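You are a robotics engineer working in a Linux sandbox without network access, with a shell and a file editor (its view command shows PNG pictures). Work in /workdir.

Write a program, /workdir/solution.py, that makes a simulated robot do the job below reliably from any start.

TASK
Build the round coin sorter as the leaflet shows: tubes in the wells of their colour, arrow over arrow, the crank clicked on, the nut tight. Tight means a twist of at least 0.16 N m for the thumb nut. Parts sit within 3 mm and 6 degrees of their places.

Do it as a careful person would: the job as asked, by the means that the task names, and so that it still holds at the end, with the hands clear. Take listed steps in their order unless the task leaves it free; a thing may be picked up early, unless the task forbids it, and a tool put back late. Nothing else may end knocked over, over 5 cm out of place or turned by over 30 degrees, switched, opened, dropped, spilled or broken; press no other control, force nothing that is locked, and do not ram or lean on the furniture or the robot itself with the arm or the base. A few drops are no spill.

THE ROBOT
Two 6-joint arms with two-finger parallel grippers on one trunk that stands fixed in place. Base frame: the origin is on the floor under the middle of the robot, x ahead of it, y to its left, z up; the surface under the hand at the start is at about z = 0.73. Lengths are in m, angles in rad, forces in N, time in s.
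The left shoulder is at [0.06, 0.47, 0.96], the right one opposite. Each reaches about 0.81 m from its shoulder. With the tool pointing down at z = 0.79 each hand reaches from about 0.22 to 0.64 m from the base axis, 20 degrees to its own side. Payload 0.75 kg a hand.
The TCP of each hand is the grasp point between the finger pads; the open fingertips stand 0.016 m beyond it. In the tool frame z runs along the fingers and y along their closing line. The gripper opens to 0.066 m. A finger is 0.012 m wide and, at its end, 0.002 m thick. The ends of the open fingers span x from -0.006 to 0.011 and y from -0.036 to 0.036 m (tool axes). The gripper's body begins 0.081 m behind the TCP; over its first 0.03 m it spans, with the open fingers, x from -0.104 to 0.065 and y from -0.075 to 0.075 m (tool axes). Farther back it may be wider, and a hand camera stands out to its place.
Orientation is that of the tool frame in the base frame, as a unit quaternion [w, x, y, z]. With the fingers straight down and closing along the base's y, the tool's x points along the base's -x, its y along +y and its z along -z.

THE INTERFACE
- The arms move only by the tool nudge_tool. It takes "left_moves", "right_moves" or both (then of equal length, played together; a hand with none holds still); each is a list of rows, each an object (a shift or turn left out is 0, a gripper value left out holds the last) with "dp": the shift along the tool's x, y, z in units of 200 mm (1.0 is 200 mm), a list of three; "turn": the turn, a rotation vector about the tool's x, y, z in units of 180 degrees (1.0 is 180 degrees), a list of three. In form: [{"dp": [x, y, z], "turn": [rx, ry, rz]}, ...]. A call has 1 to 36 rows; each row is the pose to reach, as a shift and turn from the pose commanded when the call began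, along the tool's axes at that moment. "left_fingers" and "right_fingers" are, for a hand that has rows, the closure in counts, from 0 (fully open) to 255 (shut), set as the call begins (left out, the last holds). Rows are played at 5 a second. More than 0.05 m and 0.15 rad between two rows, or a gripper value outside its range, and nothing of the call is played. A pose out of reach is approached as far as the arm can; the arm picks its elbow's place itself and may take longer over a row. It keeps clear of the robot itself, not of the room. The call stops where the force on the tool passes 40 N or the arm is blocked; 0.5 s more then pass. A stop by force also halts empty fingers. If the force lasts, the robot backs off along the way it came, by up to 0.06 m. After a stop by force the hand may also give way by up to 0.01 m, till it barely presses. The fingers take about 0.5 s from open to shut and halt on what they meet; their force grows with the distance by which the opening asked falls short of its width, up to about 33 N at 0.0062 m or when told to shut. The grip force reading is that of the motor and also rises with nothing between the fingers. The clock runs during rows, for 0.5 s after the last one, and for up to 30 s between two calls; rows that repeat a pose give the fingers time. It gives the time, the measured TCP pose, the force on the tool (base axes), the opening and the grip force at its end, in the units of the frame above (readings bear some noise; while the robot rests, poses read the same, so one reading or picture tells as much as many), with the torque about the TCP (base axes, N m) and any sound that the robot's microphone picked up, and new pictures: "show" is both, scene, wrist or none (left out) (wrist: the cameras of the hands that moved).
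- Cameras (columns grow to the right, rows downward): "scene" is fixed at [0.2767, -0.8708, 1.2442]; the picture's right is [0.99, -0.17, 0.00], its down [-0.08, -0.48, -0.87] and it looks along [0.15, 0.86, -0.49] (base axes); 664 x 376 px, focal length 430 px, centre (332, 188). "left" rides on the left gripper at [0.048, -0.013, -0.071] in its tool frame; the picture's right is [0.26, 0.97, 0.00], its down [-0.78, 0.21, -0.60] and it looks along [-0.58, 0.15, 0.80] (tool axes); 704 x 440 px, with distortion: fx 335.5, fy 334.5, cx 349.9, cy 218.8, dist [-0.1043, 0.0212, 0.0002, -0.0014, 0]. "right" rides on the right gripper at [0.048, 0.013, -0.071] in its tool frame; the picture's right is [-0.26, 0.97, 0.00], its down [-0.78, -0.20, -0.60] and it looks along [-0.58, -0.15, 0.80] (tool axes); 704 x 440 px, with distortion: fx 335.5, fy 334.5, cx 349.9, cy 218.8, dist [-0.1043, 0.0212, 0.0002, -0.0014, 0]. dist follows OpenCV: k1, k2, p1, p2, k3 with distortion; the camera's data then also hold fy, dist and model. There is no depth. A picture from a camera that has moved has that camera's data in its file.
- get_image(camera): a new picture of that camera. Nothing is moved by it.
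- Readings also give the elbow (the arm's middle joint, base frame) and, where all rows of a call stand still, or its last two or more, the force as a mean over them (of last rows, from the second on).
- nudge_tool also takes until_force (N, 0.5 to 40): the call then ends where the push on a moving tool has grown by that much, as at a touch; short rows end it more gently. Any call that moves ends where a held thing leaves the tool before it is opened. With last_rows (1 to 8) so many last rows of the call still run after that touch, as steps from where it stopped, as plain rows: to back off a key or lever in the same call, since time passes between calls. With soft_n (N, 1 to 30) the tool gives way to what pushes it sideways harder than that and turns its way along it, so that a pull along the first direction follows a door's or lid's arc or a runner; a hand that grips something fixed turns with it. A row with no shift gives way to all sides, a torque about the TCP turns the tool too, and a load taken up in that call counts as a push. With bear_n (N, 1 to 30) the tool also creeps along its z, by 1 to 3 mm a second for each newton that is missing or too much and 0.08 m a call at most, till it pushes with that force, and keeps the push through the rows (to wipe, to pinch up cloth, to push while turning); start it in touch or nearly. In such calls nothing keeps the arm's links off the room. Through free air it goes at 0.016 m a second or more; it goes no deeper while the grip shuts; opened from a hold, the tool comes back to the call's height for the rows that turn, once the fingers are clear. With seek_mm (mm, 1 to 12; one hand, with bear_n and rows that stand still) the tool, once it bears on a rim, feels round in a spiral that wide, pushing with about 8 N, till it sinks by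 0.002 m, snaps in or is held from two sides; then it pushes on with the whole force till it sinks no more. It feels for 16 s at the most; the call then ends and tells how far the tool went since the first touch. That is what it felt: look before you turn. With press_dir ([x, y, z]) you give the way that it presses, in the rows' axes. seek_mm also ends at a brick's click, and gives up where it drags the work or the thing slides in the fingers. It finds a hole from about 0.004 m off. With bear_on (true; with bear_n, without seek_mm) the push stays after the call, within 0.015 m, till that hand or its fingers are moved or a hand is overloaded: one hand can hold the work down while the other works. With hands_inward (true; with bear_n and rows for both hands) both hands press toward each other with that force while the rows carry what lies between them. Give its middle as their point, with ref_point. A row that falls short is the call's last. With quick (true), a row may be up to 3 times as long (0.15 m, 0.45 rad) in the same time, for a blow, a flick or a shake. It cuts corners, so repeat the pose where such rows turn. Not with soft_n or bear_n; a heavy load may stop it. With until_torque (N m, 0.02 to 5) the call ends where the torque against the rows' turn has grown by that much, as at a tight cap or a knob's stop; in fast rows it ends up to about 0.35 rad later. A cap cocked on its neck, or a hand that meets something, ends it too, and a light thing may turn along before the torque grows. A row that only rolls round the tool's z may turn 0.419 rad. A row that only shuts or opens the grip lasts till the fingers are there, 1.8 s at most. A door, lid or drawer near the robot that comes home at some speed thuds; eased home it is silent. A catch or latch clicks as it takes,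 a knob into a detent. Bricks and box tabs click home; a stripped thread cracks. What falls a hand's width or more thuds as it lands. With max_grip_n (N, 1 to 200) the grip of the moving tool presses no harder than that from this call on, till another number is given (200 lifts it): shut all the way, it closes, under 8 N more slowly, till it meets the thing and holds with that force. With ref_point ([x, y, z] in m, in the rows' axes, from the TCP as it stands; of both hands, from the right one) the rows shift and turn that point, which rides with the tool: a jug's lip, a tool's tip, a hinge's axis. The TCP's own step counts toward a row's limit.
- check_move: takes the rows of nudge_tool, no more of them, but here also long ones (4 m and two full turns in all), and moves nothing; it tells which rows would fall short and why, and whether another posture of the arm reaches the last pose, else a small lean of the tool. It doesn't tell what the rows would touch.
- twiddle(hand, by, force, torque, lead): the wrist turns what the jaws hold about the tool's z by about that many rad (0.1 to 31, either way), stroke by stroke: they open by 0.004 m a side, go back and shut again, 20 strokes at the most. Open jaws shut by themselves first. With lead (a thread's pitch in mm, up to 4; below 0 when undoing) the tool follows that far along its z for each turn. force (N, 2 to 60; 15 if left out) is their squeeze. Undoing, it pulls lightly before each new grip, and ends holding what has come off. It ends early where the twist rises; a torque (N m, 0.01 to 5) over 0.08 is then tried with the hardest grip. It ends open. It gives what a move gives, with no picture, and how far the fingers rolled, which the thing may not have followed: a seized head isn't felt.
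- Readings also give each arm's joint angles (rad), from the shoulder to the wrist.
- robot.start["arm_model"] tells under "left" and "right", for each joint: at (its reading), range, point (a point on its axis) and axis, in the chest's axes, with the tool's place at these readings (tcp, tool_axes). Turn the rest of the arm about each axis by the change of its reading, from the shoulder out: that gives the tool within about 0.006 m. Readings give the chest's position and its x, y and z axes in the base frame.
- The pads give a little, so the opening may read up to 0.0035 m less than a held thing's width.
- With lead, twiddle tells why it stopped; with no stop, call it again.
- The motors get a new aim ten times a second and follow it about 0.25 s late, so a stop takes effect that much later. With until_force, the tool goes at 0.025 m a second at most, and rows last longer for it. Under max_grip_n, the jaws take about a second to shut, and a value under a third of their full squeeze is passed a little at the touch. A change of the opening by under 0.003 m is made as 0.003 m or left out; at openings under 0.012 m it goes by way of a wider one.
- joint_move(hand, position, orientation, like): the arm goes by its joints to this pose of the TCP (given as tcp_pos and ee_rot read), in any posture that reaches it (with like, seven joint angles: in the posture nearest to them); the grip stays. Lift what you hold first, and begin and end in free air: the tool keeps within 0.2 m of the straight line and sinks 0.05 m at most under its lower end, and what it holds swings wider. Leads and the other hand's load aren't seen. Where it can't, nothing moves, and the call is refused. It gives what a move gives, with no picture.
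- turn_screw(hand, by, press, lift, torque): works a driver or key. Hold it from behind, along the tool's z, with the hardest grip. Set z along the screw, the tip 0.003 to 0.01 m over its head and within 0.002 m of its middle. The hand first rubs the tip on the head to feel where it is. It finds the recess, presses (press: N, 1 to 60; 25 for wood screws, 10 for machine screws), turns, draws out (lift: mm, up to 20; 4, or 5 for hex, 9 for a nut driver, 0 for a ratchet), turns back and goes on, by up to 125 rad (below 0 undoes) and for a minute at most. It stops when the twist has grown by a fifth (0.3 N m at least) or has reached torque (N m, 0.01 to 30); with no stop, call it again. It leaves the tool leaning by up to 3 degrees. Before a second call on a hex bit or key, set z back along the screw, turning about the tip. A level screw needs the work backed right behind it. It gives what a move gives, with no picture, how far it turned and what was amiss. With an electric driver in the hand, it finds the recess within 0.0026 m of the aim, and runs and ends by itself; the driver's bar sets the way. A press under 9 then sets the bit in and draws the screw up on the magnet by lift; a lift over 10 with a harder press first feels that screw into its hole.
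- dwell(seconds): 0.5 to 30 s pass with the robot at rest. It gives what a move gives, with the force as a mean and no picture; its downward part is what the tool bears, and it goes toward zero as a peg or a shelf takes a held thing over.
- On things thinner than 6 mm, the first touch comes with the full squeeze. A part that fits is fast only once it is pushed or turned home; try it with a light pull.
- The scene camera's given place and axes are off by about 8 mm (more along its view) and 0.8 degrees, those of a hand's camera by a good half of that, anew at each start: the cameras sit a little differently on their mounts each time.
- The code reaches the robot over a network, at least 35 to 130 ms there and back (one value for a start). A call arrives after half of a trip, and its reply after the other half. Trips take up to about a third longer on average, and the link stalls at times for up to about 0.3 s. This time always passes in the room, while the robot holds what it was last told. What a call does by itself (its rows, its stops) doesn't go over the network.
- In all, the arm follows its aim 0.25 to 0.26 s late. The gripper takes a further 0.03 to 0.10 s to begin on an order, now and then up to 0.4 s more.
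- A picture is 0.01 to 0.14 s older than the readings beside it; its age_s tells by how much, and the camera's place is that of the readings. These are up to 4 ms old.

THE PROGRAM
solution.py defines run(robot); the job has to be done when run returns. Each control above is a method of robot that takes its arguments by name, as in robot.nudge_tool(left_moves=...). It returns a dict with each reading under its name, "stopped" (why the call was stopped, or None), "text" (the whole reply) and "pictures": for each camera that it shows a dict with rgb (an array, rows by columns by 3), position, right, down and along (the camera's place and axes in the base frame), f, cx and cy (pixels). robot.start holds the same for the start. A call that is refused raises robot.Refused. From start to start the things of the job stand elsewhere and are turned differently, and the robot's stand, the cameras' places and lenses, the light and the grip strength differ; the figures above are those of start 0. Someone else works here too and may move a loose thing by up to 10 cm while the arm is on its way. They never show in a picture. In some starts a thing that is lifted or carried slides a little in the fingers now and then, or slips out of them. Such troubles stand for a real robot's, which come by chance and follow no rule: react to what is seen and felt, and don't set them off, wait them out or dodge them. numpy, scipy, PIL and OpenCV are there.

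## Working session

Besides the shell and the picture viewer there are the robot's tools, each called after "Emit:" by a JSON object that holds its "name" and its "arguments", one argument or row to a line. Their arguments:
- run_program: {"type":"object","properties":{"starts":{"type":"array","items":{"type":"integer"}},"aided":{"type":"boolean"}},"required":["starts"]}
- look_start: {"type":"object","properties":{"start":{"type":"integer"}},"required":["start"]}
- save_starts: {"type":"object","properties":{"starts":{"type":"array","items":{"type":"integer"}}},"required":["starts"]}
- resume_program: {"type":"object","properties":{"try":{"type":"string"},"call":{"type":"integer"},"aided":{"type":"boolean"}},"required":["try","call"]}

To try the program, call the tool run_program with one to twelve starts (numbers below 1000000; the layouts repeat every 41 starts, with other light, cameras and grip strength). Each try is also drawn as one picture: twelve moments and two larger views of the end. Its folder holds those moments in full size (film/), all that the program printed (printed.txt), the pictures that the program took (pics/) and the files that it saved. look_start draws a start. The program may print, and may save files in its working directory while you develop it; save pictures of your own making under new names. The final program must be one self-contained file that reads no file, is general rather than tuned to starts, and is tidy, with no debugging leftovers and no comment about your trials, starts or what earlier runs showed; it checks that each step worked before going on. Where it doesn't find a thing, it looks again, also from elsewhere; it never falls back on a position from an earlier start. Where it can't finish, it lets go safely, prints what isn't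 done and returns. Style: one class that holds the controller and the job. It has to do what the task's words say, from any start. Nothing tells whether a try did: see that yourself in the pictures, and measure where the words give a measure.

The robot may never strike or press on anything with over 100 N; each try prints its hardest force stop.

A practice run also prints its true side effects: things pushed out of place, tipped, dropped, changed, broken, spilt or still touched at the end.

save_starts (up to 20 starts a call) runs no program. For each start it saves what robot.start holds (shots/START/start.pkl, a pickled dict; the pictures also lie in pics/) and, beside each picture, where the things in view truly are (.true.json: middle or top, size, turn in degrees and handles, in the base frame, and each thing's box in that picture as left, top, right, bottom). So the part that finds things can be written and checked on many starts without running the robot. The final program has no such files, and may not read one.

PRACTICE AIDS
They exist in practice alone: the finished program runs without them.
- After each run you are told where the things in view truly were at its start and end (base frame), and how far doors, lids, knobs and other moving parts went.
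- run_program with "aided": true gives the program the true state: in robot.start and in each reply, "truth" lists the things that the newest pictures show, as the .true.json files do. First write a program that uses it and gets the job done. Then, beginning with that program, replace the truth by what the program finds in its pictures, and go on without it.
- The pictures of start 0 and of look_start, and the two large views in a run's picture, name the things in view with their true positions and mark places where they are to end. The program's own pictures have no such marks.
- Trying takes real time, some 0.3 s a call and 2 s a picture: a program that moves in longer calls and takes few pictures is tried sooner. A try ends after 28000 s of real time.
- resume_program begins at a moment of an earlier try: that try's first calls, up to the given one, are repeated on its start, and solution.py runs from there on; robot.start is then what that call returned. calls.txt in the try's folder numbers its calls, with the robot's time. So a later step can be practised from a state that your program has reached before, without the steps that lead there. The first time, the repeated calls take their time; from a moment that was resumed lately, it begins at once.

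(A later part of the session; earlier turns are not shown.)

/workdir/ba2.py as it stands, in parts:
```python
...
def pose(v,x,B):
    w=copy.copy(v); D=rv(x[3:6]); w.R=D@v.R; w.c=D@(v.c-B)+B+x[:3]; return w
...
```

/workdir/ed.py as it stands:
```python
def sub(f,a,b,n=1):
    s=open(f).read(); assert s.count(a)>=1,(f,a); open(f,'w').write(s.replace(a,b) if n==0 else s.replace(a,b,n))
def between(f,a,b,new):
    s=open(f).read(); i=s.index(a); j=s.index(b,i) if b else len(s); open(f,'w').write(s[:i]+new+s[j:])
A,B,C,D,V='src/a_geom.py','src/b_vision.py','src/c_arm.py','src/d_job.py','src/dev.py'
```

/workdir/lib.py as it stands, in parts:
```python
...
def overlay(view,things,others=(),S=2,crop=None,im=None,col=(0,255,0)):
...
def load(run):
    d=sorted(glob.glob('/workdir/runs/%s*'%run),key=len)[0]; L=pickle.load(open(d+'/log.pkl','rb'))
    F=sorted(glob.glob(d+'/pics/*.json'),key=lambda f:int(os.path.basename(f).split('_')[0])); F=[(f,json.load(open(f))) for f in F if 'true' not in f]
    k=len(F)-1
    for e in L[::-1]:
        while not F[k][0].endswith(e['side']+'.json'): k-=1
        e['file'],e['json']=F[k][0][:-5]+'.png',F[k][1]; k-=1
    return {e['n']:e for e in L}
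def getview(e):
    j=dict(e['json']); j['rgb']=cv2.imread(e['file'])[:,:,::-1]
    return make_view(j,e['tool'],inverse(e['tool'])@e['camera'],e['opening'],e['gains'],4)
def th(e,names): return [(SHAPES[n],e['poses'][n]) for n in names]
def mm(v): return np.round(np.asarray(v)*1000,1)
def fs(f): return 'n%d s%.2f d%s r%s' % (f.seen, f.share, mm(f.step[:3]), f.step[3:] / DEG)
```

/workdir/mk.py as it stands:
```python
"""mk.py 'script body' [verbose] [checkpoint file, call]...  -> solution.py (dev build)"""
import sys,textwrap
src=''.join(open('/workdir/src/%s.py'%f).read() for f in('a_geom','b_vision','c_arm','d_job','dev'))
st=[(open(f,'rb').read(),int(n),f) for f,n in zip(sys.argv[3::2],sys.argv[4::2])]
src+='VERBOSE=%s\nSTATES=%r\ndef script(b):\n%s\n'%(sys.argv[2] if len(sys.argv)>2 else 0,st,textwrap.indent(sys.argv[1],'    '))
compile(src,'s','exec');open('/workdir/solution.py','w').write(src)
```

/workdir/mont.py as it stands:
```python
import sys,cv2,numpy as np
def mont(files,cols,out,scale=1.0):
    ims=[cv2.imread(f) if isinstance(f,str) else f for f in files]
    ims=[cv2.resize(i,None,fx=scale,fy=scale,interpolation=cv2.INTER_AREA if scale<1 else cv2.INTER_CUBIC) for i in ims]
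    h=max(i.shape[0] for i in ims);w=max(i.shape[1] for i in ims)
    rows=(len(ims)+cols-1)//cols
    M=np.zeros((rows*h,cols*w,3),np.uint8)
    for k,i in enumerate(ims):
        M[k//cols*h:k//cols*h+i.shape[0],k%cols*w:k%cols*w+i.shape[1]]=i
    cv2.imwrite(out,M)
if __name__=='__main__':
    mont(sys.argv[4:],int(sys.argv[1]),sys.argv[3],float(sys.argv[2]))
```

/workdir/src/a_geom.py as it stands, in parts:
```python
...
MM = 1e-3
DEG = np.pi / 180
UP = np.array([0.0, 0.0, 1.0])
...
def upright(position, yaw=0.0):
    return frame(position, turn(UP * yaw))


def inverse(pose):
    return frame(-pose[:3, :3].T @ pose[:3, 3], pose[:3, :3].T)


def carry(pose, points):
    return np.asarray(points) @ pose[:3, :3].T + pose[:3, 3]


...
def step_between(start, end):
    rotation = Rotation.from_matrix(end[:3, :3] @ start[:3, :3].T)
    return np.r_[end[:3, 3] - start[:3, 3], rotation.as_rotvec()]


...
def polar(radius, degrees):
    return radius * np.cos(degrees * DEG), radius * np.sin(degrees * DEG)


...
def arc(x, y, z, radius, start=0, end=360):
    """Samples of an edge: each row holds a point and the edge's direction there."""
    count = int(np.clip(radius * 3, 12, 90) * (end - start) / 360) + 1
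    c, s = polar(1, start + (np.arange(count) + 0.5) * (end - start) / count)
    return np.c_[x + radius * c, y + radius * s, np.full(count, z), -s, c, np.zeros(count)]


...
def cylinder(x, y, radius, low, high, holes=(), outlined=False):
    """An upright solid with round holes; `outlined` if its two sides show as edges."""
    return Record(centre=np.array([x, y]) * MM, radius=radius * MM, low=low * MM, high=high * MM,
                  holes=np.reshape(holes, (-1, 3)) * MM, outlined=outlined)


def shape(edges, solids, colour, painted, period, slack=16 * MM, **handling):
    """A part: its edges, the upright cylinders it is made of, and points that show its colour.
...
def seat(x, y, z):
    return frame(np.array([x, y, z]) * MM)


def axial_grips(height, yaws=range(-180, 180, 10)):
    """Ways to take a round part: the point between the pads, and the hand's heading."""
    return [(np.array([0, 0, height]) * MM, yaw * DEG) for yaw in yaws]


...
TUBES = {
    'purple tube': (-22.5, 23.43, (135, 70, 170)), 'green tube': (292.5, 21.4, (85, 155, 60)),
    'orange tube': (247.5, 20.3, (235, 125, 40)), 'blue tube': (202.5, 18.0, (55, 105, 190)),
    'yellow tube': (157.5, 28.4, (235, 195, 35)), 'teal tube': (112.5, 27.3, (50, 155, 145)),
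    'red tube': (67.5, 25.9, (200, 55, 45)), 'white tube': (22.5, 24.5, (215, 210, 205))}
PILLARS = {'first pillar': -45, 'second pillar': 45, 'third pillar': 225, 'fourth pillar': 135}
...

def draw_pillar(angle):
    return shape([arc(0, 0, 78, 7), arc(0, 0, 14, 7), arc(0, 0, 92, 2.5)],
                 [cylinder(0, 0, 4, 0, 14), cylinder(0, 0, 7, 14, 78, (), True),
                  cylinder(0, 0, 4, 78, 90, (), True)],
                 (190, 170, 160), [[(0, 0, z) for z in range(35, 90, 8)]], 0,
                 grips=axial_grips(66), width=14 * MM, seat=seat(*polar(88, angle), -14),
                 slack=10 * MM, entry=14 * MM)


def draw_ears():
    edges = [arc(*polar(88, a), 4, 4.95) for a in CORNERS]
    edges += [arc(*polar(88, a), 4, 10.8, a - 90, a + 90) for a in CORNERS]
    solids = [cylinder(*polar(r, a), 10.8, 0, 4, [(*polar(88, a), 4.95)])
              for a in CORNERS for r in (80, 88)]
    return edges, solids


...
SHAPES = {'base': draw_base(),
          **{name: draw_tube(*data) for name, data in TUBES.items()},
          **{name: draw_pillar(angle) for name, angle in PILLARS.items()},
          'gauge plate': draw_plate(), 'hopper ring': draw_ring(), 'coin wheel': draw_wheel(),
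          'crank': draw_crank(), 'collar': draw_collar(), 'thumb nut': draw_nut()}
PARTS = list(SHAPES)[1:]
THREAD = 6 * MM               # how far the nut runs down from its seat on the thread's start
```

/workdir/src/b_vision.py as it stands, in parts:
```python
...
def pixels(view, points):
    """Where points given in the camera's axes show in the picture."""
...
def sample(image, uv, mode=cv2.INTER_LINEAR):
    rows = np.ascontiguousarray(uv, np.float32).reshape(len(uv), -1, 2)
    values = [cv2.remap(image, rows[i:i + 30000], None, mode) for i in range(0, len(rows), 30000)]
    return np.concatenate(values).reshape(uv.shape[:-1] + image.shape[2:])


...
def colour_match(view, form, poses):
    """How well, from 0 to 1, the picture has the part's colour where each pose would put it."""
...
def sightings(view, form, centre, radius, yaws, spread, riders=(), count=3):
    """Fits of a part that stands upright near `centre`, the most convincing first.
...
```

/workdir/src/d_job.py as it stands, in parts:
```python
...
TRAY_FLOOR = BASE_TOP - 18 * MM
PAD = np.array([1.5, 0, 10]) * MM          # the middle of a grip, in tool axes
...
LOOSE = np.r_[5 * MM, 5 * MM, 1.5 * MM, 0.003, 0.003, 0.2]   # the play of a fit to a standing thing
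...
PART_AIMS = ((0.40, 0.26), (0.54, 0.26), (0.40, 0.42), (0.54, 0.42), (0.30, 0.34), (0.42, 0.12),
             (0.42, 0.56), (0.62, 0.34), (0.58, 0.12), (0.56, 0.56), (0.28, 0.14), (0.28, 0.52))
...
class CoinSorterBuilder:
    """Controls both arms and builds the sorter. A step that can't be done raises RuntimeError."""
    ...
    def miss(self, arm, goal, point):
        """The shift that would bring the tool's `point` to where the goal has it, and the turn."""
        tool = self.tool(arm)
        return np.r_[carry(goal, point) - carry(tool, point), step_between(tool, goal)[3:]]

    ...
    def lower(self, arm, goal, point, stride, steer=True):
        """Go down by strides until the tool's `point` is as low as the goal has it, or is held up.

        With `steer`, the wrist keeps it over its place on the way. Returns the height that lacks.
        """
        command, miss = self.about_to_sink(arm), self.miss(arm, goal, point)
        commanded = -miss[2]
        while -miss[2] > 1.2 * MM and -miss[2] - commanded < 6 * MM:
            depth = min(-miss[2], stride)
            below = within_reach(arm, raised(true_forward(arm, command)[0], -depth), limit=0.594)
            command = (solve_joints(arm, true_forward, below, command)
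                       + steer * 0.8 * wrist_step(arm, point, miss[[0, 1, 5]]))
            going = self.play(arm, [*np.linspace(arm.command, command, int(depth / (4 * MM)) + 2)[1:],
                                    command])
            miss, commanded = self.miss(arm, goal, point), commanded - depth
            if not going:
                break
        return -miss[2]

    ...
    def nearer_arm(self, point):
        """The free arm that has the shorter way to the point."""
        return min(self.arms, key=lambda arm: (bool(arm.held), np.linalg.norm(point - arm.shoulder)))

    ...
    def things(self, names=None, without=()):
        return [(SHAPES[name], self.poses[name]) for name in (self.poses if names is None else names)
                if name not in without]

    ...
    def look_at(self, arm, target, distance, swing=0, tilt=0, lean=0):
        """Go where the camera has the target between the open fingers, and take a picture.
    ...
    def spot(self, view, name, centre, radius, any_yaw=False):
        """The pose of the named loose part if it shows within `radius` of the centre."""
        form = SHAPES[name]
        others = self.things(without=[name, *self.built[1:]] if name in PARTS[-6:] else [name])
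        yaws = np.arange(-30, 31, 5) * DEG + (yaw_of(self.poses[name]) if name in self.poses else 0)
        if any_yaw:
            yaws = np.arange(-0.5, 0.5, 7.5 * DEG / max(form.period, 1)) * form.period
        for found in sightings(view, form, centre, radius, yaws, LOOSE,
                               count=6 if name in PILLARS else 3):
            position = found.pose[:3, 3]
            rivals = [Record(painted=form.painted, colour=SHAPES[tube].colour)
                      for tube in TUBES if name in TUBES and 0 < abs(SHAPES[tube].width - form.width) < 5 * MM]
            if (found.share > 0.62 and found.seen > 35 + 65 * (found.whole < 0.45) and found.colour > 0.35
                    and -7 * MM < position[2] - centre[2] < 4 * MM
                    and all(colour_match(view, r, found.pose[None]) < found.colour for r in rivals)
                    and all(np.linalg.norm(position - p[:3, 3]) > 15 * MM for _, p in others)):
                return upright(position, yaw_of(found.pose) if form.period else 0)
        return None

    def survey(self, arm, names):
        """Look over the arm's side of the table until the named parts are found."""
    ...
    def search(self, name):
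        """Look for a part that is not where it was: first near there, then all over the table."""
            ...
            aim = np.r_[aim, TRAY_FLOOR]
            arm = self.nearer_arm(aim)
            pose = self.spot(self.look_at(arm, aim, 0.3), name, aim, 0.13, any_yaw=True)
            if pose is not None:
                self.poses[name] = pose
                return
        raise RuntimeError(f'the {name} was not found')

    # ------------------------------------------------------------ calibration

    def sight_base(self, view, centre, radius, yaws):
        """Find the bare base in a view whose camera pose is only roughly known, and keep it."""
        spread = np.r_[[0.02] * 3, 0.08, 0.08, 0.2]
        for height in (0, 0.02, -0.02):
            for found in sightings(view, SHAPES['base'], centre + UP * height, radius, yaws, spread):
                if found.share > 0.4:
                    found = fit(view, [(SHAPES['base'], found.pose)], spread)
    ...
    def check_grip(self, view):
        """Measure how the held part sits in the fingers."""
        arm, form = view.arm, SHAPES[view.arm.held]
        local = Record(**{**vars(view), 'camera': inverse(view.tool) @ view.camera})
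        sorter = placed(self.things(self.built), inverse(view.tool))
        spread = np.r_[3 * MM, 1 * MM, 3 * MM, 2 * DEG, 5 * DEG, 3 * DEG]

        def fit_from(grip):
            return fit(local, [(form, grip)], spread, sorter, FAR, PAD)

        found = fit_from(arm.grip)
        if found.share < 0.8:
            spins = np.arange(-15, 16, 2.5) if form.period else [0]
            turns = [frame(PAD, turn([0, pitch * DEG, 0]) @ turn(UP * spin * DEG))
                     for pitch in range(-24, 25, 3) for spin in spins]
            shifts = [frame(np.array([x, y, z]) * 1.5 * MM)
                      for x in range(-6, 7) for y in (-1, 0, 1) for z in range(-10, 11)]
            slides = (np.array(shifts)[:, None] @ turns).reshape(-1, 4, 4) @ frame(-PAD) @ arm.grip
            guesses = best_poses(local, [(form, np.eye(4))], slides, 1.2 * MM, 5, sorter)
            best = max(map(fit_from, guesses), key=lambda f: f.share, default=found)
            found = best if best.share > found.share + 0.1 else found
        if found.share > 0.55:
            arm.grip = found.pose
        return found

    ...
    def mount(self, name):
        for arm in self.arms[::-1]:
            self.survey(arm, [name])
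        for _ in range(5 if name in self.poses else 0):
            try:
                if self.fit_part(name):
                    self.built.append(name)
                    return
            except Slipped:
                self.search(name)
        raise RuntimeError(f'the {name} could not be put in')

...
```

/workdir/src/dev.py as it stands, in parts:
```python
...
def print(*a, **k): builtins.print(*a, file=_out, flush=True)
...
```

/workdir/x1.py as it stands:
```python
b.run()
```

View /workdir/v/m.png

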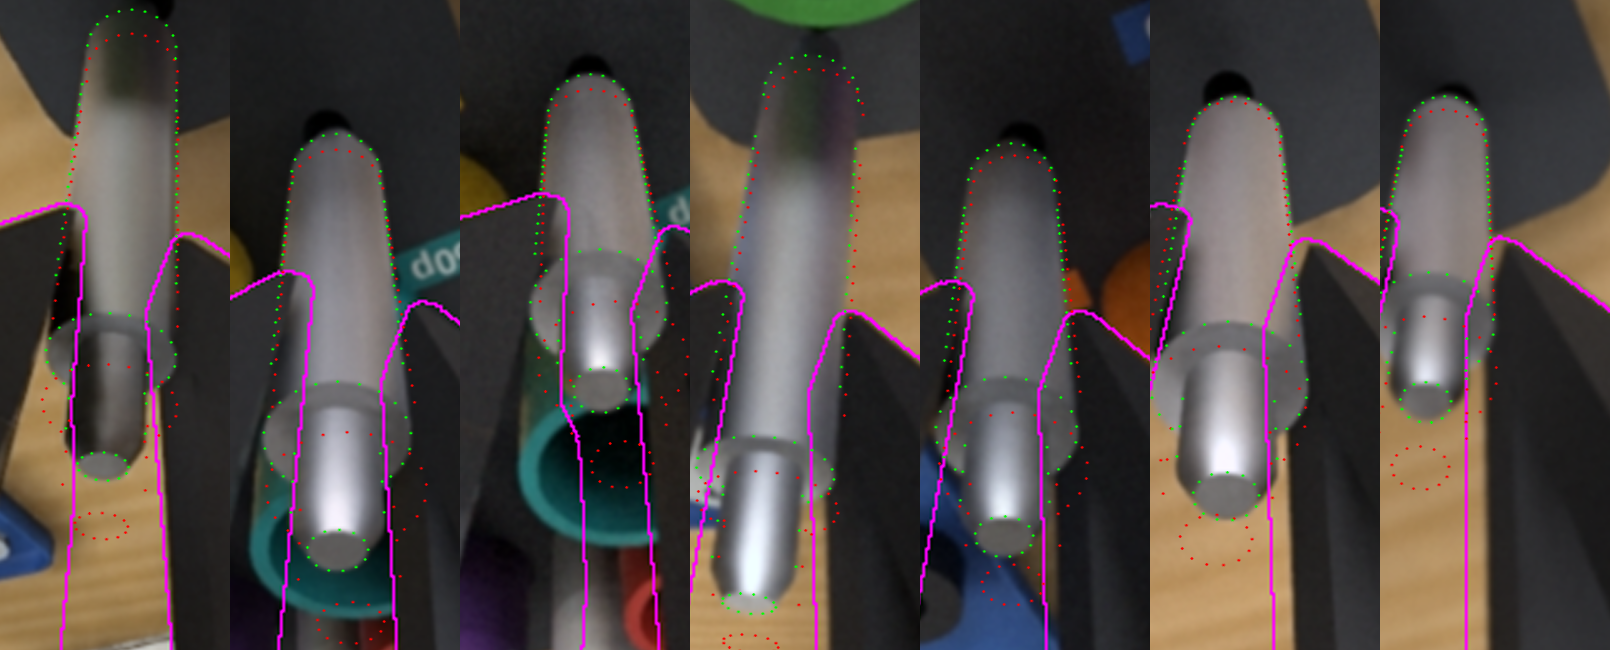

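```bash
cd /workdir && cat > t29.py <<'E'
from lib import *
exec(compile(open('/workdir/src/d_job.py').read(),'d','exec'))
def variant(k):
    if k==0: return draw_pillar(0)
    e=[arc(0, 0, 78, 7), arc(0, 0, 14, 7), arc(0, 0, 92, 2.5),arc(0,0,(2,0,3)[k-1],(4,4,4)[k-1])]
    return shape(e,[cylinder(0, 0, 4, (2,0,3)[k-1], 14,(),True), cylinder(0, 0, 7, 14, 78, (), True),cylinder(0, 0, 4, 78, 90, (), True)],(190, 170, 160), [[(0, 0, z) for z in range(35, 90, 8)]], 0)
S=[[] for k in range(4)]
for run in sys.argv[1:]:
    L=load(run)
    for n,e in L.items():
        if not e['held'] or 'sorter_is' not in e['by'] or 'pillar' not in e['held']: continue
        v=getview(e); out=[]
        for k in range(4):
            SHAPES[e['held']]=variant(k)
            b=CoinSorterBuilder.__new__(CoinSorterBuilder); b.poses=e['poses']; b.built=e['built']
            v.arm=Record(held=e['held'],grip=e['grip']); f=b.check_grip(v); S[k].append(f.share)
            p=carry(f.pose@inverse(e['grip']),PAD)-PAD
            out.append((f.share,'%.2f/%d %s %.1f'%(f.share,f.seen,mm(p),step_between(e['grip'],f.pose)[4]/DEG)))
        if min(o[0] for o in out)<.75: print(run,n,*[o[1] for o in out],sep=' | ')
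print([(np.mean(s).round(3),np.min(s).round(2)) for s in S])
E
python3 t29.py 032_start51 032_start55 032_start52 032_start53 032_start59 031_start43 031_start45 031_start47 030_start14
```

```text
032_start51 | 296 | 0.82/44 [ 0.2 -0.3  1.5] 0.2 | 0.85/48 [ 0.3 -0.3  1.3] 0.1 | 0.72/50 [ 0.2 -0.3  1.4] 0.2 | 0.83/48 [ 0.2 -0.3  1.5] 0.2
032_start51 | 317 | 0.71/55 [ 3.6 -1.9  9.7] -5.0 | 0.86/51 [ 1.  -1.1  0.3] 0.1 | 0.76/54 [ 0.9 -1.   0.6] 0.4 | 0.66/53 [-0.  -0.3  1.5] 1.0
032_start51 | 330 | 0.61/61 [ 1.2 -0.4  0.4] 3.1 | 0.61/61 [ 1.2 -0.4  0.4] 3.1 | 0.61/61 [ 1.2 -0.4  0.4] 3.1 | 0.61/61 [ 1.2 -0.4  0.4] 3.1
032_start55 | 280 | 0.80/60 [-0.9  1.1  1.1] 0.1 | 0.72/69 [-0.8  1.1  1.1] 0.1 | 0.70/70 [-0.9  1.1  1.1] 0.1 | 0.76/67 [-0.8  1.1  1.1] 0.1
032_start55 | 290 | 0.74/46 [0.1 0.  0.2] -2.0 | 0.74/46 [0.1 0.  0.2] -2.0 | 0.74/46 [0.1 0.  0.2] -2.0 | 0.74/46 [0.1 0.  0.2] -2.0
032_start55 | 328 | 0.77/48 [-0.8  0.8  1.3] -0.0 | 0.75/53 [-0.7  0.8  1.1] -0.2 | 0.71/52 [-0.7  0.8  1.1] -0.1 | 0.76/51 [-0.7  0.8  1.2] -0.1
032_start55 | 349 | 0.84/51 [-0.1  0.2  0.7] 0.0 | 0.82/56 [0.  0.2 0.3] -0.2 | 0.74/58 [-0.1  0.2  0.6] 0.0 | 0.82/56 [-0.   0.2  0.5] -0.0
032_start52 | 330 | 0.83/48 [ 0.4 -0.8  1.1] 0.0 | 0.81/53 [ 0.6 -0.8  0.8] -0.3 | 0.71/55 [ 0.5 -0.8  1.1] -0.0 | 0.81/53 [ 0.5 -0.8  1. ] -0.1
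032_start53 | 305 | 0.81/57 [ 0.8 -0.9 -0.1] -0.2 | 0.81/64 [ 0.8 -0.9 -0.2] -0.4 | 0.72/67 [ 0.8 -0.9 -0.1] -0.2 | 0.81/63 [ 0.8 -0.9 -0.1] -0.2
032_start59 | 306 | 0.80/59 [-1.5 -0.3  1.1] 0.6 | 0.80/65 [-1.5 -0.3  1. ] 0.3 | 0.74/66 [-1.5 -0.3  1.1] 0.6 | 0.84/64 [-1.5 -0.3  1.1] 0.6
031_start43 | 316 | 0.73/44 [-0.8 -1.4  1.2] 0.0 | 0.73/51 [-0.8 -1.4  1.1] -0.2 | 0.58/55 [-0.7 -1.3  1.8] 2.2 | 0.75/51 [-0.9 -1.4  1.3] 0.1
031_start45 | 294 | 0.83/53 [-0.  -0.7  1.4] 0.1 | 0.83/58 [ 0.1 -0.7  1.2] -0.1 | 0.75/59 [-0.  -0.7  1.4] 0.1 | 0.84/57 [-0.  -0.7  1.4] 0.1
031_start47 | 264 | 0.83/58 [-1.3 -0.4  0.9] 0.2 | 0.77/65 [-1.3 -0.4  0.9] 0.1 | 0.74/68 [-1.3 -0.4  0.9] 0.1 | 0.80/65 [-1.3 -0.4  0.9] 0.2
030_start14 | 339 | 0.76/45 [-0.7  0.   1.8] 0.9 | 0.70/50 [-0.7  0.   1.6] 0.5 | 0.65/52 [-0.6  0.   1.6] 0.5 | 0.72/50 [-0.7  0.   1.7] 0.7
[(np.float64(0.848), np.float64(0.61)), (np.float64(0.837), np.float64(0.61)), (np.float64(0.808), np.float64(0.58)), (np.float64(0.844), np.float64(0.61))]
```

```bash
cd /workdir && python3 - <<'E'
from ed import *
sub(A,'''    return shape([arc(0, 0, 78, 7), arc(0, 0, 14, 7), arc(0, 0, 92, 2.5)],
                 [cylinder(0, 0, 4, 0, 14), cylinder(0, 0, 7, 14, 78, (), True),
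''','''    return shape([arc(0, 0, 2.3, 4), arc(0, 0, 14, 7), arc(0, 0, 78, 7), arc(0, 0, 92, 2.5)],
                 [cylinder(0, 0, 4, 2.3, 14, (), True), cylinder(0, 0, 7, 14, 78, (), True),
''')
E
sed -n '/checkpoint white/,$p' runs/032_start42/log.txt | grep -v "^ *File\|^    " | cut -c1-200 | head -12;  grep "spot white" runs/032_start42/log.txt | head -3; sed -n '/checkpoint fourth/,/checkpoint gauge/p' runs/032_start59/log.txt | cut -c1-200 | head -16
```

```text
[246 456] == checkpoint white tube
Traceback (most recent call last):
RuntimeError: the white tube could not be put in
Not done: the white tube could not be put in. Parts not in place: white tube, first pillar, second pillar, third pillar, fourth pillar, gauge plate, hopper ring, coin wheel, crank, collar, thumb nut.
[296 537] == checkpoint end
[318 567] == checkpoint fourth pillar
[318 567]   plan fourth pillar left yaw -40 tilt 16 stretch 0.570 0.420
[320 571]   plan fourth pillar left yaw -40 tilt 16 stretch 0.569 0.420
[321 573]    settle 0 [0.3 0.9 1.2] [-0.3 -0.1  0.2]
[322 574]    lower (0.015,) [ 3.2 -1.6  9.7] [-0.6 -0.7  0.3] off [ 3.7 -5.4 -2.1 -1.  -9.1  1.8] [-2.8, 0.9, 4.1] 0.0259
[322 574]   grasp fourth pillar False 25.9 14.0
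[324 578]   plan fourth pillar left yaw -40 tilt 16 stretch 0.569 0.420
[326 579]   plan fourth pillar left yaw -40 tilt 16 stretch 0.569 0.420
[327 581]    settle 0 [-0.5  1.1  1.2] [ 0.  -0.3 -0.1]
[328 582]    lower (0.015,) [ 5.  -2.7 11.9] [-0.7 -1.2  0.1] off [ 3.6 -7.9  2.6 -1.  -8.   1.4] [2.4, -0.7, 3.7] 0.0259
[328 582]   grasp fourth pillar False 25.9 14.0
[330 585]   plan fourth pillar left yaw -40 tilt 16 stretch 0.569 0.420
[332 587]   plan fourth pillar left yaw -40 tilt 16 stretch 0.569 0.420
[333 589]    settle 0 [-0.3  0.8  0.8] [ 0.1  0.1 -0.2]
[335 592]    lower (0.015,) [ 0.3 -1.3 -2.2] [-0.1  0.   0.2] off [ 1.8 -5.9 -2.6  0.8 -3.  -0.3] [-4.9, 3.3, 4.5] 0.0259
[337 594]    settle 2 [-0.9 -0.5 -4.8] [ 0.2  0.3 -0. ]
```

```bash
cd /workdir && cat > t30.py <<'E'
from lib import *
exec(compile(open('/workdir/src/d_job.py').read(),'d','exec'))
L=load(sys.argv[1]); name=sys.argv[2]; c=np.array([float(sys.argv[3]),float(sys.argv[4]),TRAY_FLOOR]); ims=[]
form=SHAPES[name]
for n,e in L.items():
    if 'survey' not in e['by'] or len(ims)>=6: continue
    v=getview(e); uv=pixels(v,carry(inverse(v.camera),c+UP*.04))
    if not(20<uv[0]<684 and 20<uv[1]<420) or not v.free[int(uv[1]),int(uv[0])]: continue
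    F=sightings(v,form,c,0.02,np.arange(-30,31,5)*DEG,LOOSE)
    print(n,e['gains'],[(fs(f),round(f.colour,2),mm(f.pose[:3,3]),round(f.whole,2)) for f in F[:2]])
    if F:
        f=F[0]; print('    rivals',{t[:3]:round(float(colour_match(v,Record(painted=form.painted,colour=SHAPES[t].colour),f.pose[None])[0]),2) for t in TUBES}, np.median(sample(v.image,pixels(v,carry(inverse(v.camera)@f.pose,form.painted))),0))
    ims.append(overlay(v,[(form,F[0].pose if F else upright(c))],S=3,crop=200))
cv2.imwrite('v/m.png',np.vstack([np.hstack((ims*6)[:3]),np.hstack((ims*6)[3:6])]))
E
python3 t30.py 032_start42 "white tube" .45 .344
```

```text
28 [0.93 1.01 1.06] [('n145 s0.97 d[-3.1 -3.5 -0.3] r[ 0.03  0.08 -0.06]', np.float64(0.99), array([447.9, 347.5, 733.7]), np.float64(1.0)), ('n145 s0.97 d[ 2.9  4.  -0.3] r[ 0.03  0.08 -0.06]', np.float64(0.99), array([447.9, 347.5, 733.7]), np.float64(1.0))]
    rivals {'pur': 0.17, 'gre': 0.08, 'ora': 0.05, 'blu': 0.06, 'yel': 0.02, 'tea': 0.08, 'red': 0.01, 'whi': 0.99} [198.12 200.02 197.51]
30 [0.93 1.01 1.06] [('n147 s0.97 d[-2.9  0.8 -1.2] r[ 0.04 -0.04 -0.  ]', np.float64(0.99), array([446.6, 345.8, 732.8]), np.float64(1.0)), ('n147 s0.97 d[ 6.  -2.2 -1. ] r[ 0.03 -0.05 -0.03]', np.float64(0.99), array([446.5, 345.8, 733. ]), np.float64(1.0))]
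    rivals {'pur': 0.17, 'gre': 0.08, 'ora': 0.05, 'blu': 0.06, 'yel': 0.02, 'tea': 0.07, 'red': 0.01, 'whi': 0.99} [205.54 205.6  202.86]
32 [0.93 1.01 1.06] [('n144 s0.95 d[-3.1  3.4 -0.9] r[ 0.15  0.1  -0.05]', np.float64(0.99), array([446.4, 346.9, 733.1]), np.float64(1.0)), ('n143 s0.95 d[ 2.9 -2.6 -0.9] r[ 0.16  0.09 -0.  ]', np.float64(0.99), array([446.4, 346.9, 733.1]), np.float64(1.0))]
    rivals {'pur': 0.17, 'gre': 0.08, 'ora': 0.04, 'blu': 0.06, 'yel': 0.02, 'tea': 0.08, 'red': 0.01, 'whi': 0.99} [231.48 234.21 232.05]
34 [0.93 1.01 1.06] [('n147 s0.66 d[ 6.5  0.5 -1.1] r[0.08 0.01 0.01]', np.float64(0.97), array([448.5, 345.5, 732.9]), np.float64(1.0)), ('n147 s0.66 d[-1.9  0.5 -1.6] r[ 0.09 -0.01 -0.02]', np.float64(0.97), array([449.1, 345.5, 732.4]), np.float64(1.0))]
    rivals {'pur': 0.16, 'gre': 0.08, 'ora': 0.07, 'blu': 0.04, 'yel': 0.03, 'tea': 0.05, 'red': 0.01, 'whi': 0.97} [214.75 198.   189.81]
36 [0.93 1.01 1.06] [('n147 s0.97 d[ 2.8  3.2 -0.5] r[-0.01  0.03 -0.  ]', np.float64(1.0), array([449.3, 346.7, 733.5]), np.float64(1.0)), ('n147 s0.97 d[-3.1 -2.7 -0.5] r[-0.    0.04 -0.01]', np.float64(1.0), array([449.4, 346.8, 733.5]), np.float64(1.0))]
    rivals {'pur': 0.17, 'gre': 0.09, 'ora': 0.05, 'blu': 0.05, 'yel': 0.03, 'tea': 0.07, 'red': 0.01, 'whi': 1.0} [216.23 216.17 210.8 ]
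38 [0.93 1.01 1.06] [('n147 s0.97 d[ 3.1 -3.3 -1.3] r[0.08 0.04 0.03]', np.float64(0.99), array([445.1, 346.2, 732.7]), np.float64(1.0)), ('n147 s0.97 d[ 0.1 -0.3 -1.4] r[0.09 0.04 0.01]', np.float64(0.99), array([445.1, 346.2, 732.6]), np.float64(1.0))]
    rivals {'pur': 0.17, 'gre': 0.08, 'ora': 0.05, 'blu': 0.06, 'yel': 0.02, 'tea': 0.08, 'red': 0.01, 'whi': 0.99} [206.12 207.28 204.36]
```

View /workdir/v/m.png

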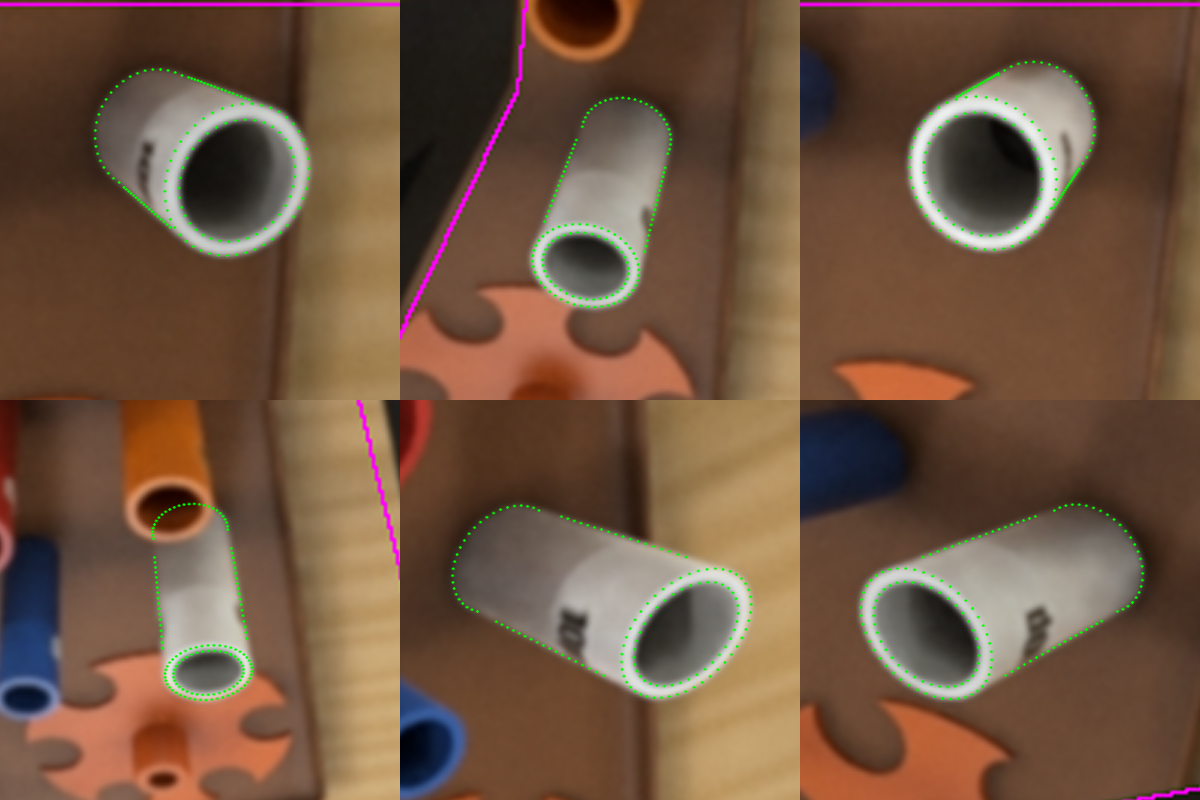

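```bash
cd /workdir && grep "spot " runs/032_start42/log.txt | head -20 | cut -c1-100; cat > t31.py <<'E'
from lib import *
exec(compile(open('/workdir/src/d_job.py').read(),'d','exec'))
L=load('032_start42'); e=L[26]; v=getview(e); aim=np.array([.40,.26,TRAY_FLOOR]); ims=[]
for name in 'white tube','first pillar':
    F=sightings(v,SHAPES[name],aim,.21,np.arange(-30,31,5)*DEG,LOOSE,count=6)
    for f in F: print(name,fs(f),round(f.colour,2),mm(f.pose[:3,3]),round(f.whole,2))
cv2.imwrite('v/m.png',overlay(v,th(L[28],[n for n in L[28]['poses']]),S=2))
E
python3 t31.py
```

```text
[26 57]   spot purple tube [367.8 213.9 732.8] y0.0 l0.0 
[26 57]   spot green tube [446.6 148.1 734.1] y0.0 l0.0 
[26 57]   spot orange tube [368.5 347.  732.4] y0.0 l0.0 
[26 57]   spot blue tube [448.7 280.1 732.4] y0.0 l0.0 
[26 57]   spot yellow tube [448.5 213.4 732.3] y0.0 l0.0 
[26 57]   spot red tube [368.5 280.5 732.1] y0.0 l0.0 
[26 57]   spot first pillar [552.  202.3 733.7] y0.0 l0.0 
[26 57]   spot second pillar [552.2 141.6 733.2] y0.0 l0.0 
[26 57]   spot third pillar [435.9 350.6 734.3] y0.0 l0.0 
[26 57]   spot coin wheel [586.2 308.5 734.9] y-0.2 l0.0 
[28 63]   spot fourth pillar [616.9 202.9 733.9] y0.0 l0.0 
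[34 71]   spot teal tube [364.3 149.1 735.7] y0.0 l0.0 
[51 101]   spot gauge plate [ 570.5 -318.8  736.1] y1.3 l0.0 
[51 101]   spot hopper ring [ 390.7 -425.1  734.9] y1.3 l0.0 
[51 101]   spot crank [ 433.1 -261.8  733.9] y1.7 l0.0 
[51 101]   spot collar [ 352.2 -283.6  735.8] y0.0 l0.0 
[51 101]   spot thumb nut [ 572.6 -459.5  735.1] y-34.3 l0.0 
[51 101] spot for base [411.3 -31.3 752. ] y0.0 l0.0
white tube n145 s0.94 d[ 3.1 -2.5 -6.2] r[0.07 0.06 0.01] 0.31 [370.1 212.5 727.8] 1.0
white tube n147 s0.45 d[-0.7 -0.4 -1.5] r[-0.06  0.06 -0.02] 0.34 [447.3 145.6 732.5] 1.0
white tube n147 s0.37 d[ 1.4 -1.5 -0.7] r[ 0.   -0.03 -0.07] 0.3 [449.4 276.5 733.3] 1.0
white tube n44 s0.89 d[-3.   0.6 -0.4] r[-0.17  0.16 -0.  ] 0.09 [367.  149.6 733.6] 0.3
white tube n46 s0.39 d[ 0.4  2.  -0.1] r[ 0.01  0.11 -0.01] 0.42 [235.4 211.  733.9] 0.32
white tube n56 s0.98 d[8.3 2.  0.7] r[0.   0.01 0.  ] 0.0 [447.3 346.  734.7] 0.38
first pillar n93 s0.76 d[ 1.9 -0.7 -0.2] r[ 0.02 -0.07 -0.03] 0.84 [551.9 202.3 733.8] 1.0
first pillar n93 s0.61 d[-0.7  1.6 -0.8] r[-0.07 -0.02 -0.01] 0.87 [552.3 141.6 733.2] 1.0
first pillar n45 s0.56 d[-1.3 -1.7 -0.3] r[ 0.   -0.02 -0.01] 0.95 [437.7 351.3 733.7] 0.49
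first pillar n41 s0.39 d[-0.7 -2.4 -0. ] r[-0.02  0.03  0.03] 0.56 [243.3 206.6 734. ] 0.48
first pillar n91 s0.18 d[ 0.7 -1.5 -0.1] r[ 0.03 -0.07 -0.01] 0.64 [280.7 126.5 733.9] 1.0
first pillar n91 s0.24 d[ 2.1 -0.2  0.2] r[-0.04  0.01  0.  ] 0.3 [462.1 298.8 734.2] 1.0
```

View /workdir/v/m.png

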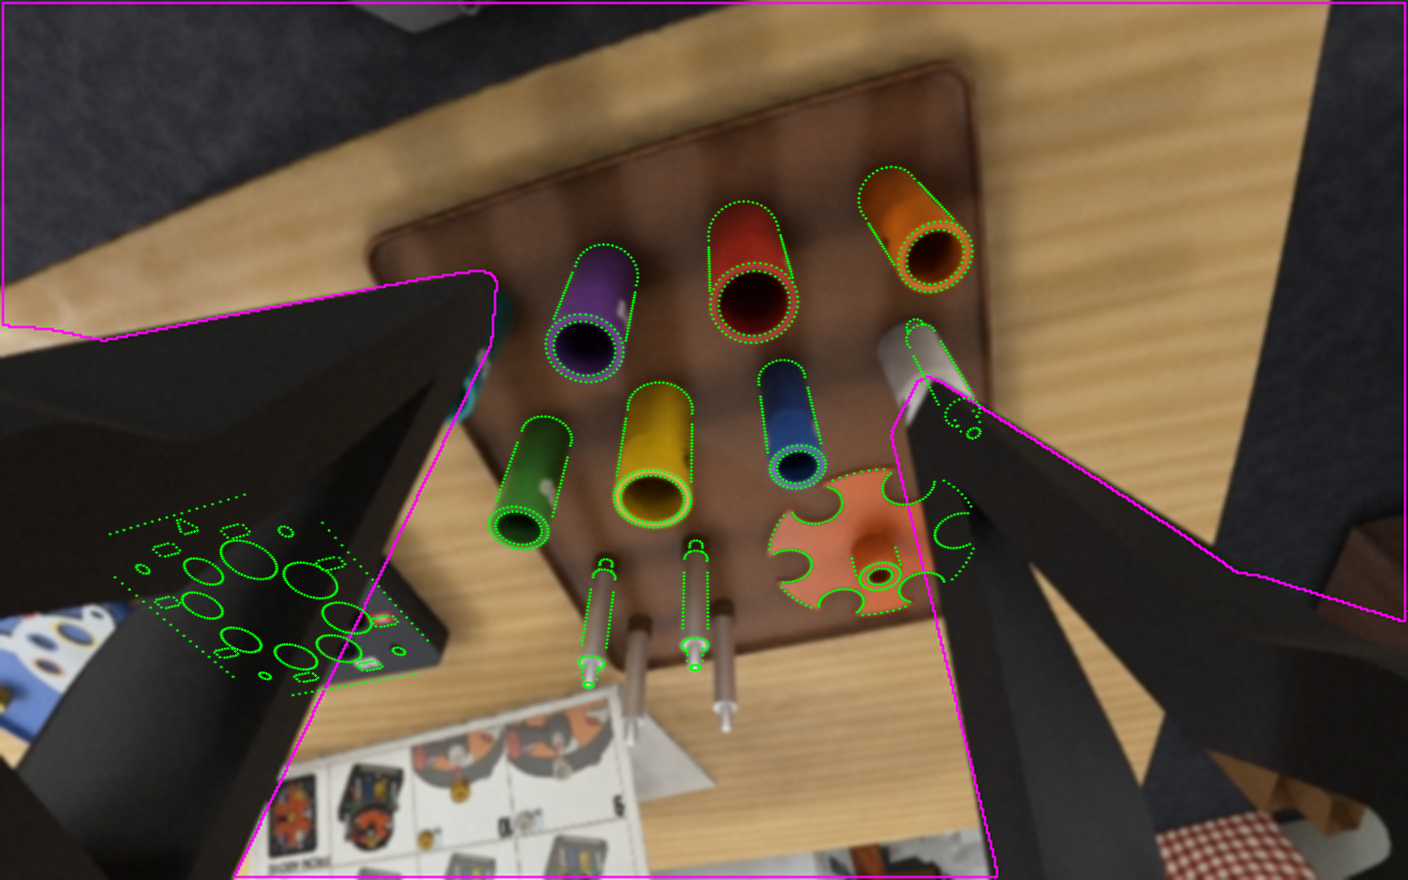

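```bash
cd /workdir && python3 - <<'E'
from ed import *
between(A,"def draw_pillar(angle):","def draw_ears",'''def draw_pillar(angle, held=False):
    """A pillar stands in a socket, so its lower peg shows only while it is held."""
    return shape([arc(0, 0, 14, 7), arc(0, 0, 78, 7), arc(0, 0, 92, 2.5)] + held * [arc(0, 0, 2.3, 4)],
                 [cylinder(0, 0, 4, 2.3, 14, (), held), cylinder(0, 0, 7, 14, 78, (), True),
                  cylinder(0, 0, 4, 78, 90, (), True)],
                 (190, 170, 160), [[(0, 0, z) for z in range(35, 90, 8)]], 0,
                 grips=axial_grips(66), width=14 * MM, seat=seat(*polar(88, angle), -14),
                 slack=10 * MM, entry=14 * MM)


''')
sub(A,"PARTS = list(SHAPES)[1:]\n","HELD_SHAPES = {**SHAPES, **{name: draw_pillar(angle, True) for name, angle in PILLARS.items()}}\nPARTS = list(SHAPES)[1:]\n")
sub(D,"arm, form = view.arm, SHAPES[view.arm.held]","arm, form = view.arm, HELD_SHAPES[view.arm.held]")
sub(D,'''        others = self.things(without=[name, *self.built[1:]] if name in PARTS[-6:] else [name])
''','''        # A pillar is the likeliest to be seen where there is none, so it crowds out only its kind.
        others = self.things(without=[name] if name in PILLARS else [name, *PILLARS])
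        rivals = [Record(painted=form.painted, colour=SHAPES[tube].colour) for tube in TUBES
                  if name in TUBES and 0 < abs(SHAPES[tube].width - form.width) < 5 * MM]
''')
between(D,"            rivals = [Record(painted","                    and -7 * MM",'''            if (found.share > 0.62 and found.colour > 0.35
                    and found.seen > (35 if found.whole > 0.7 else 100)
''')
sub(D,'''        while -miss[2] > 1.2 * MM and -miss[2] - commanded < 6 * MM:
''','''        while -miss[2] > 1.2 * MM:
            pushing = self.reading[arm.side + '_contact_force'][2] > 8
            if -miss[2] - commanded > (6 if pushing else 13) * MM:
                break
''')
E
sed -n '/def spot/,/def search/p' src/d_job.py; grep -h "spot [a-z]* [tpwr].*\]$" runs/03[12]*/log.txt | wc -l
```

```text
    def spot(self, view, name, centre, radius, any_yaw=False):
        """The pose of the named loose part if it shows within `radius` of the centre."""
        form = SHAPES[name]
        # A pillar is the likeliest to be seen where there is none, so it crowds out only its kind.
        others = self.things(without=[name] if name in PILLARS else [name, *PILLARS])
        rivals = [Record(painted=form.painted, colour=SHAPES[tube].colour) for tube in TUBES
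                  if name in TUBES and 0 < abs(SHAPES[tube].width - form.width) < 5 * MM]
        yaws = np.arange(-30, 31, 5) * DEG + (yaw_of(self.poses[name]) if name in self.poses else 0)
        if any_yaw:
            yaws = np.arange(-0.5, 0.5, 7.5 * DEG / max(form.period, 1)) * form.period
        for found in sightings(view, form, centre, radius, yaws, LOOSE,
                               count=6 if name in PILLARS else 3):
            position = found.pose[:3, 3]
            if (found.share > 0.62 and found.colour > 0.35
                    and found.seen > (35 if found.whole > 0.7 else 100)
                    and -7 * MM < position[2] - centre[2] < 4 * MM
                    and all(colour_match(view, r, found.pose[None]) < found.colour for r in rivals)
                    and all(np.linalg.norm(position - p[:3, 3]) > 15 * MM for _, p in others)):
                return upright(position, yaw_of(found.pose) if form.period else 0)
        return None

    def survey(self, arm, names):
        """Look over the arm's side of the table until the named parts are found."""
        for x, y in PART_AIMS:
            if all(name in self.poses for name in names):
                return
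            aim = np.array([x, y * np.sign(arm.shoulder[1]), TRAY_FLOOR])
            view = self.look_at(arm, aim, 0.33)
            for name in names:
                if name not in self.poses:
                    pose = self.spot(view, name, aim, 0.21)
                    if pose is not None:
                        self.poses[name] = pose

    def search(self, name):
108
```

```bash
cd /workdir && cat > t32.py <<'E'
from lib import *
exec(compile(open('/workdir/src/d_job.py').read(),'d','exec'))
for d in sorted(sum((glob.glob('runs/%s*/log.pkl'%a) for a in sys.argv[1:]),[])):
    L=load(d[5:-8]); b=CoinSorterBuilder.__new__(CoinSorterBuilder); b.built=['base']; b.poses={}; k={'left':0,'right':0}
    for n,e in L.items():
        if e['by']!='look_at/survey' or len(e['built'])>1: continue
        b.poses['base']=e['poses']['base']; x,y=PART_AIMS[k[e['side']]]; k[e['side']]+=1; v=getview(e)
        aim=np.array([x,y*(1 if e['side']=='left' else -1),TRAY_FLOOR])
        for name in ([*TUBES,*PILLARS,'coin wheel'] if e['side']=='left' else ['gauge plate','hopper ring','crank','collar','thumb nut']):
            if name not in b.poses:
                p=b.spot(v,name,aim,.21)
                if p is not None: b.poses[name]=p
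        last=n
    ref=L[min(n for n in L if n>last)]['poses']
    bad=[(n,mm(p[:2,3])) for n,p in b.poses.items() if n!='base' and min(np.linalg.norm(p[:2,3]-q[:2,3]) for m,q in ref.items() if m.split()[-1]==n.split()[-1])>.008]
    print(d[5:16],k,'missing',[n for n in PARTS if n not in b.poses],'differ',bad,flush=True)
E
(timeout 570 python3 t32.py 032 > o1.txt &  timeout 570 python3 t32.py 031 030 > o2.txt; wait); cat o1.txt o2.txt
```

```text
032_start42 {'left': 12, 'right': 1} missing ['thumb nut'] differ [('white tube', array([447.9, 347.5])), ('fourth pillar', array([616.1, 143.2]))]
032_start44 {'left': 2, 'right': 2} missing ['orange tube'] differ []
032_start49 {'left': 2, 'right': 2} missing [] differ []
032_start51 {'left': 4, 'right': 1} missing [] differ []
032_start52 {'left': 2, 'right': 2} missing [] differ []
032_start53 {'left': 2, 'right': 2} missing [] differ []
032_start54 {'left': 2, 'right': 1} missing ['thumb nut'] differ []
032_start55 {'left': 2, 'right': 1} missing [] differ []
032_start56 {'left': 2, 'right': 2} missing [] differ []
032_start57 {'left': 4, 'right': 6} missing [] differ []
032_start58 {'left': 6, 'right': 1} missing [] differ []
032_start59 {'left': 2, 'right': 2} missing [] differ []
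030_start14 {'left': 2, 'right': 1} missing ['thumb nut'] differ []
030_start17 {'left': 5, 'right': 2} missing [] differ []
030_start19 {'left': 2, 'right': 2} missing ['orange tube'] differ []
030_start50 {'left': 4, 'right': 5} missing ['collar'] differ []
031_start41 {'left': 1, 'right': 1} missing [] differ []
031_start43 {'left': 3, 'right': 1} missing ['crank'] differ []
031_start44 {'left': 2, 'right': 2} missing ['orange tube'] differ []
031_start45 {'left': 4, 'right': 2} missing [] differ []
031_start46 {'left': 2, 'right': 2} missing [] differ []
031_start47 {'left': 2, 'right': 2} missing ['orange tube'] differ []
031_start48 {'left': 2, 'right': 2} missing [] differ []
```

```bash
cd /workdir && python3 - <<'E'
from ed import *
between(D,"    def search(self, name):","    # ------------------------------------------------------------ calibration",'''    def search(self, name):
        """Look for a missing part: first near where it was, then all over the table, twice."""
        last = self.poses.pop(name, self.poses['base'])[:2, 3]
        aims = [(x, y * side) for x, y in PART_AIMS for side in (-1, 1)]
        for swing in (0, 60):
            for aim in [last, *sorted(aims, key=lambda aim: np.linalg.norm(aim - last))]:
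                aim = np.r_[aim, TRAY_FLOOR]
                view = self.look_at(self.nearer_arm(aim), aim, 0.3, swing)
                pose = self.spot(view, name, aim, 0.13, any_yaw=True)
                if pose is not None:
                    self.poses[name] = pose
                    return
        raise RuntimeError(f'the {name} was not found')

''')
sub(D,'''        for arm in self.arms[::-1]:
            self.survey(arm, [name])
        for _ in range(5 if name in self.poses else 0):
''','''        if name not in self.poses:
            self.search(name)
        for _ in range(6):
''')
E
python3 mk.py "$(cat x1.py)" 1
```

```text
(no output)
```

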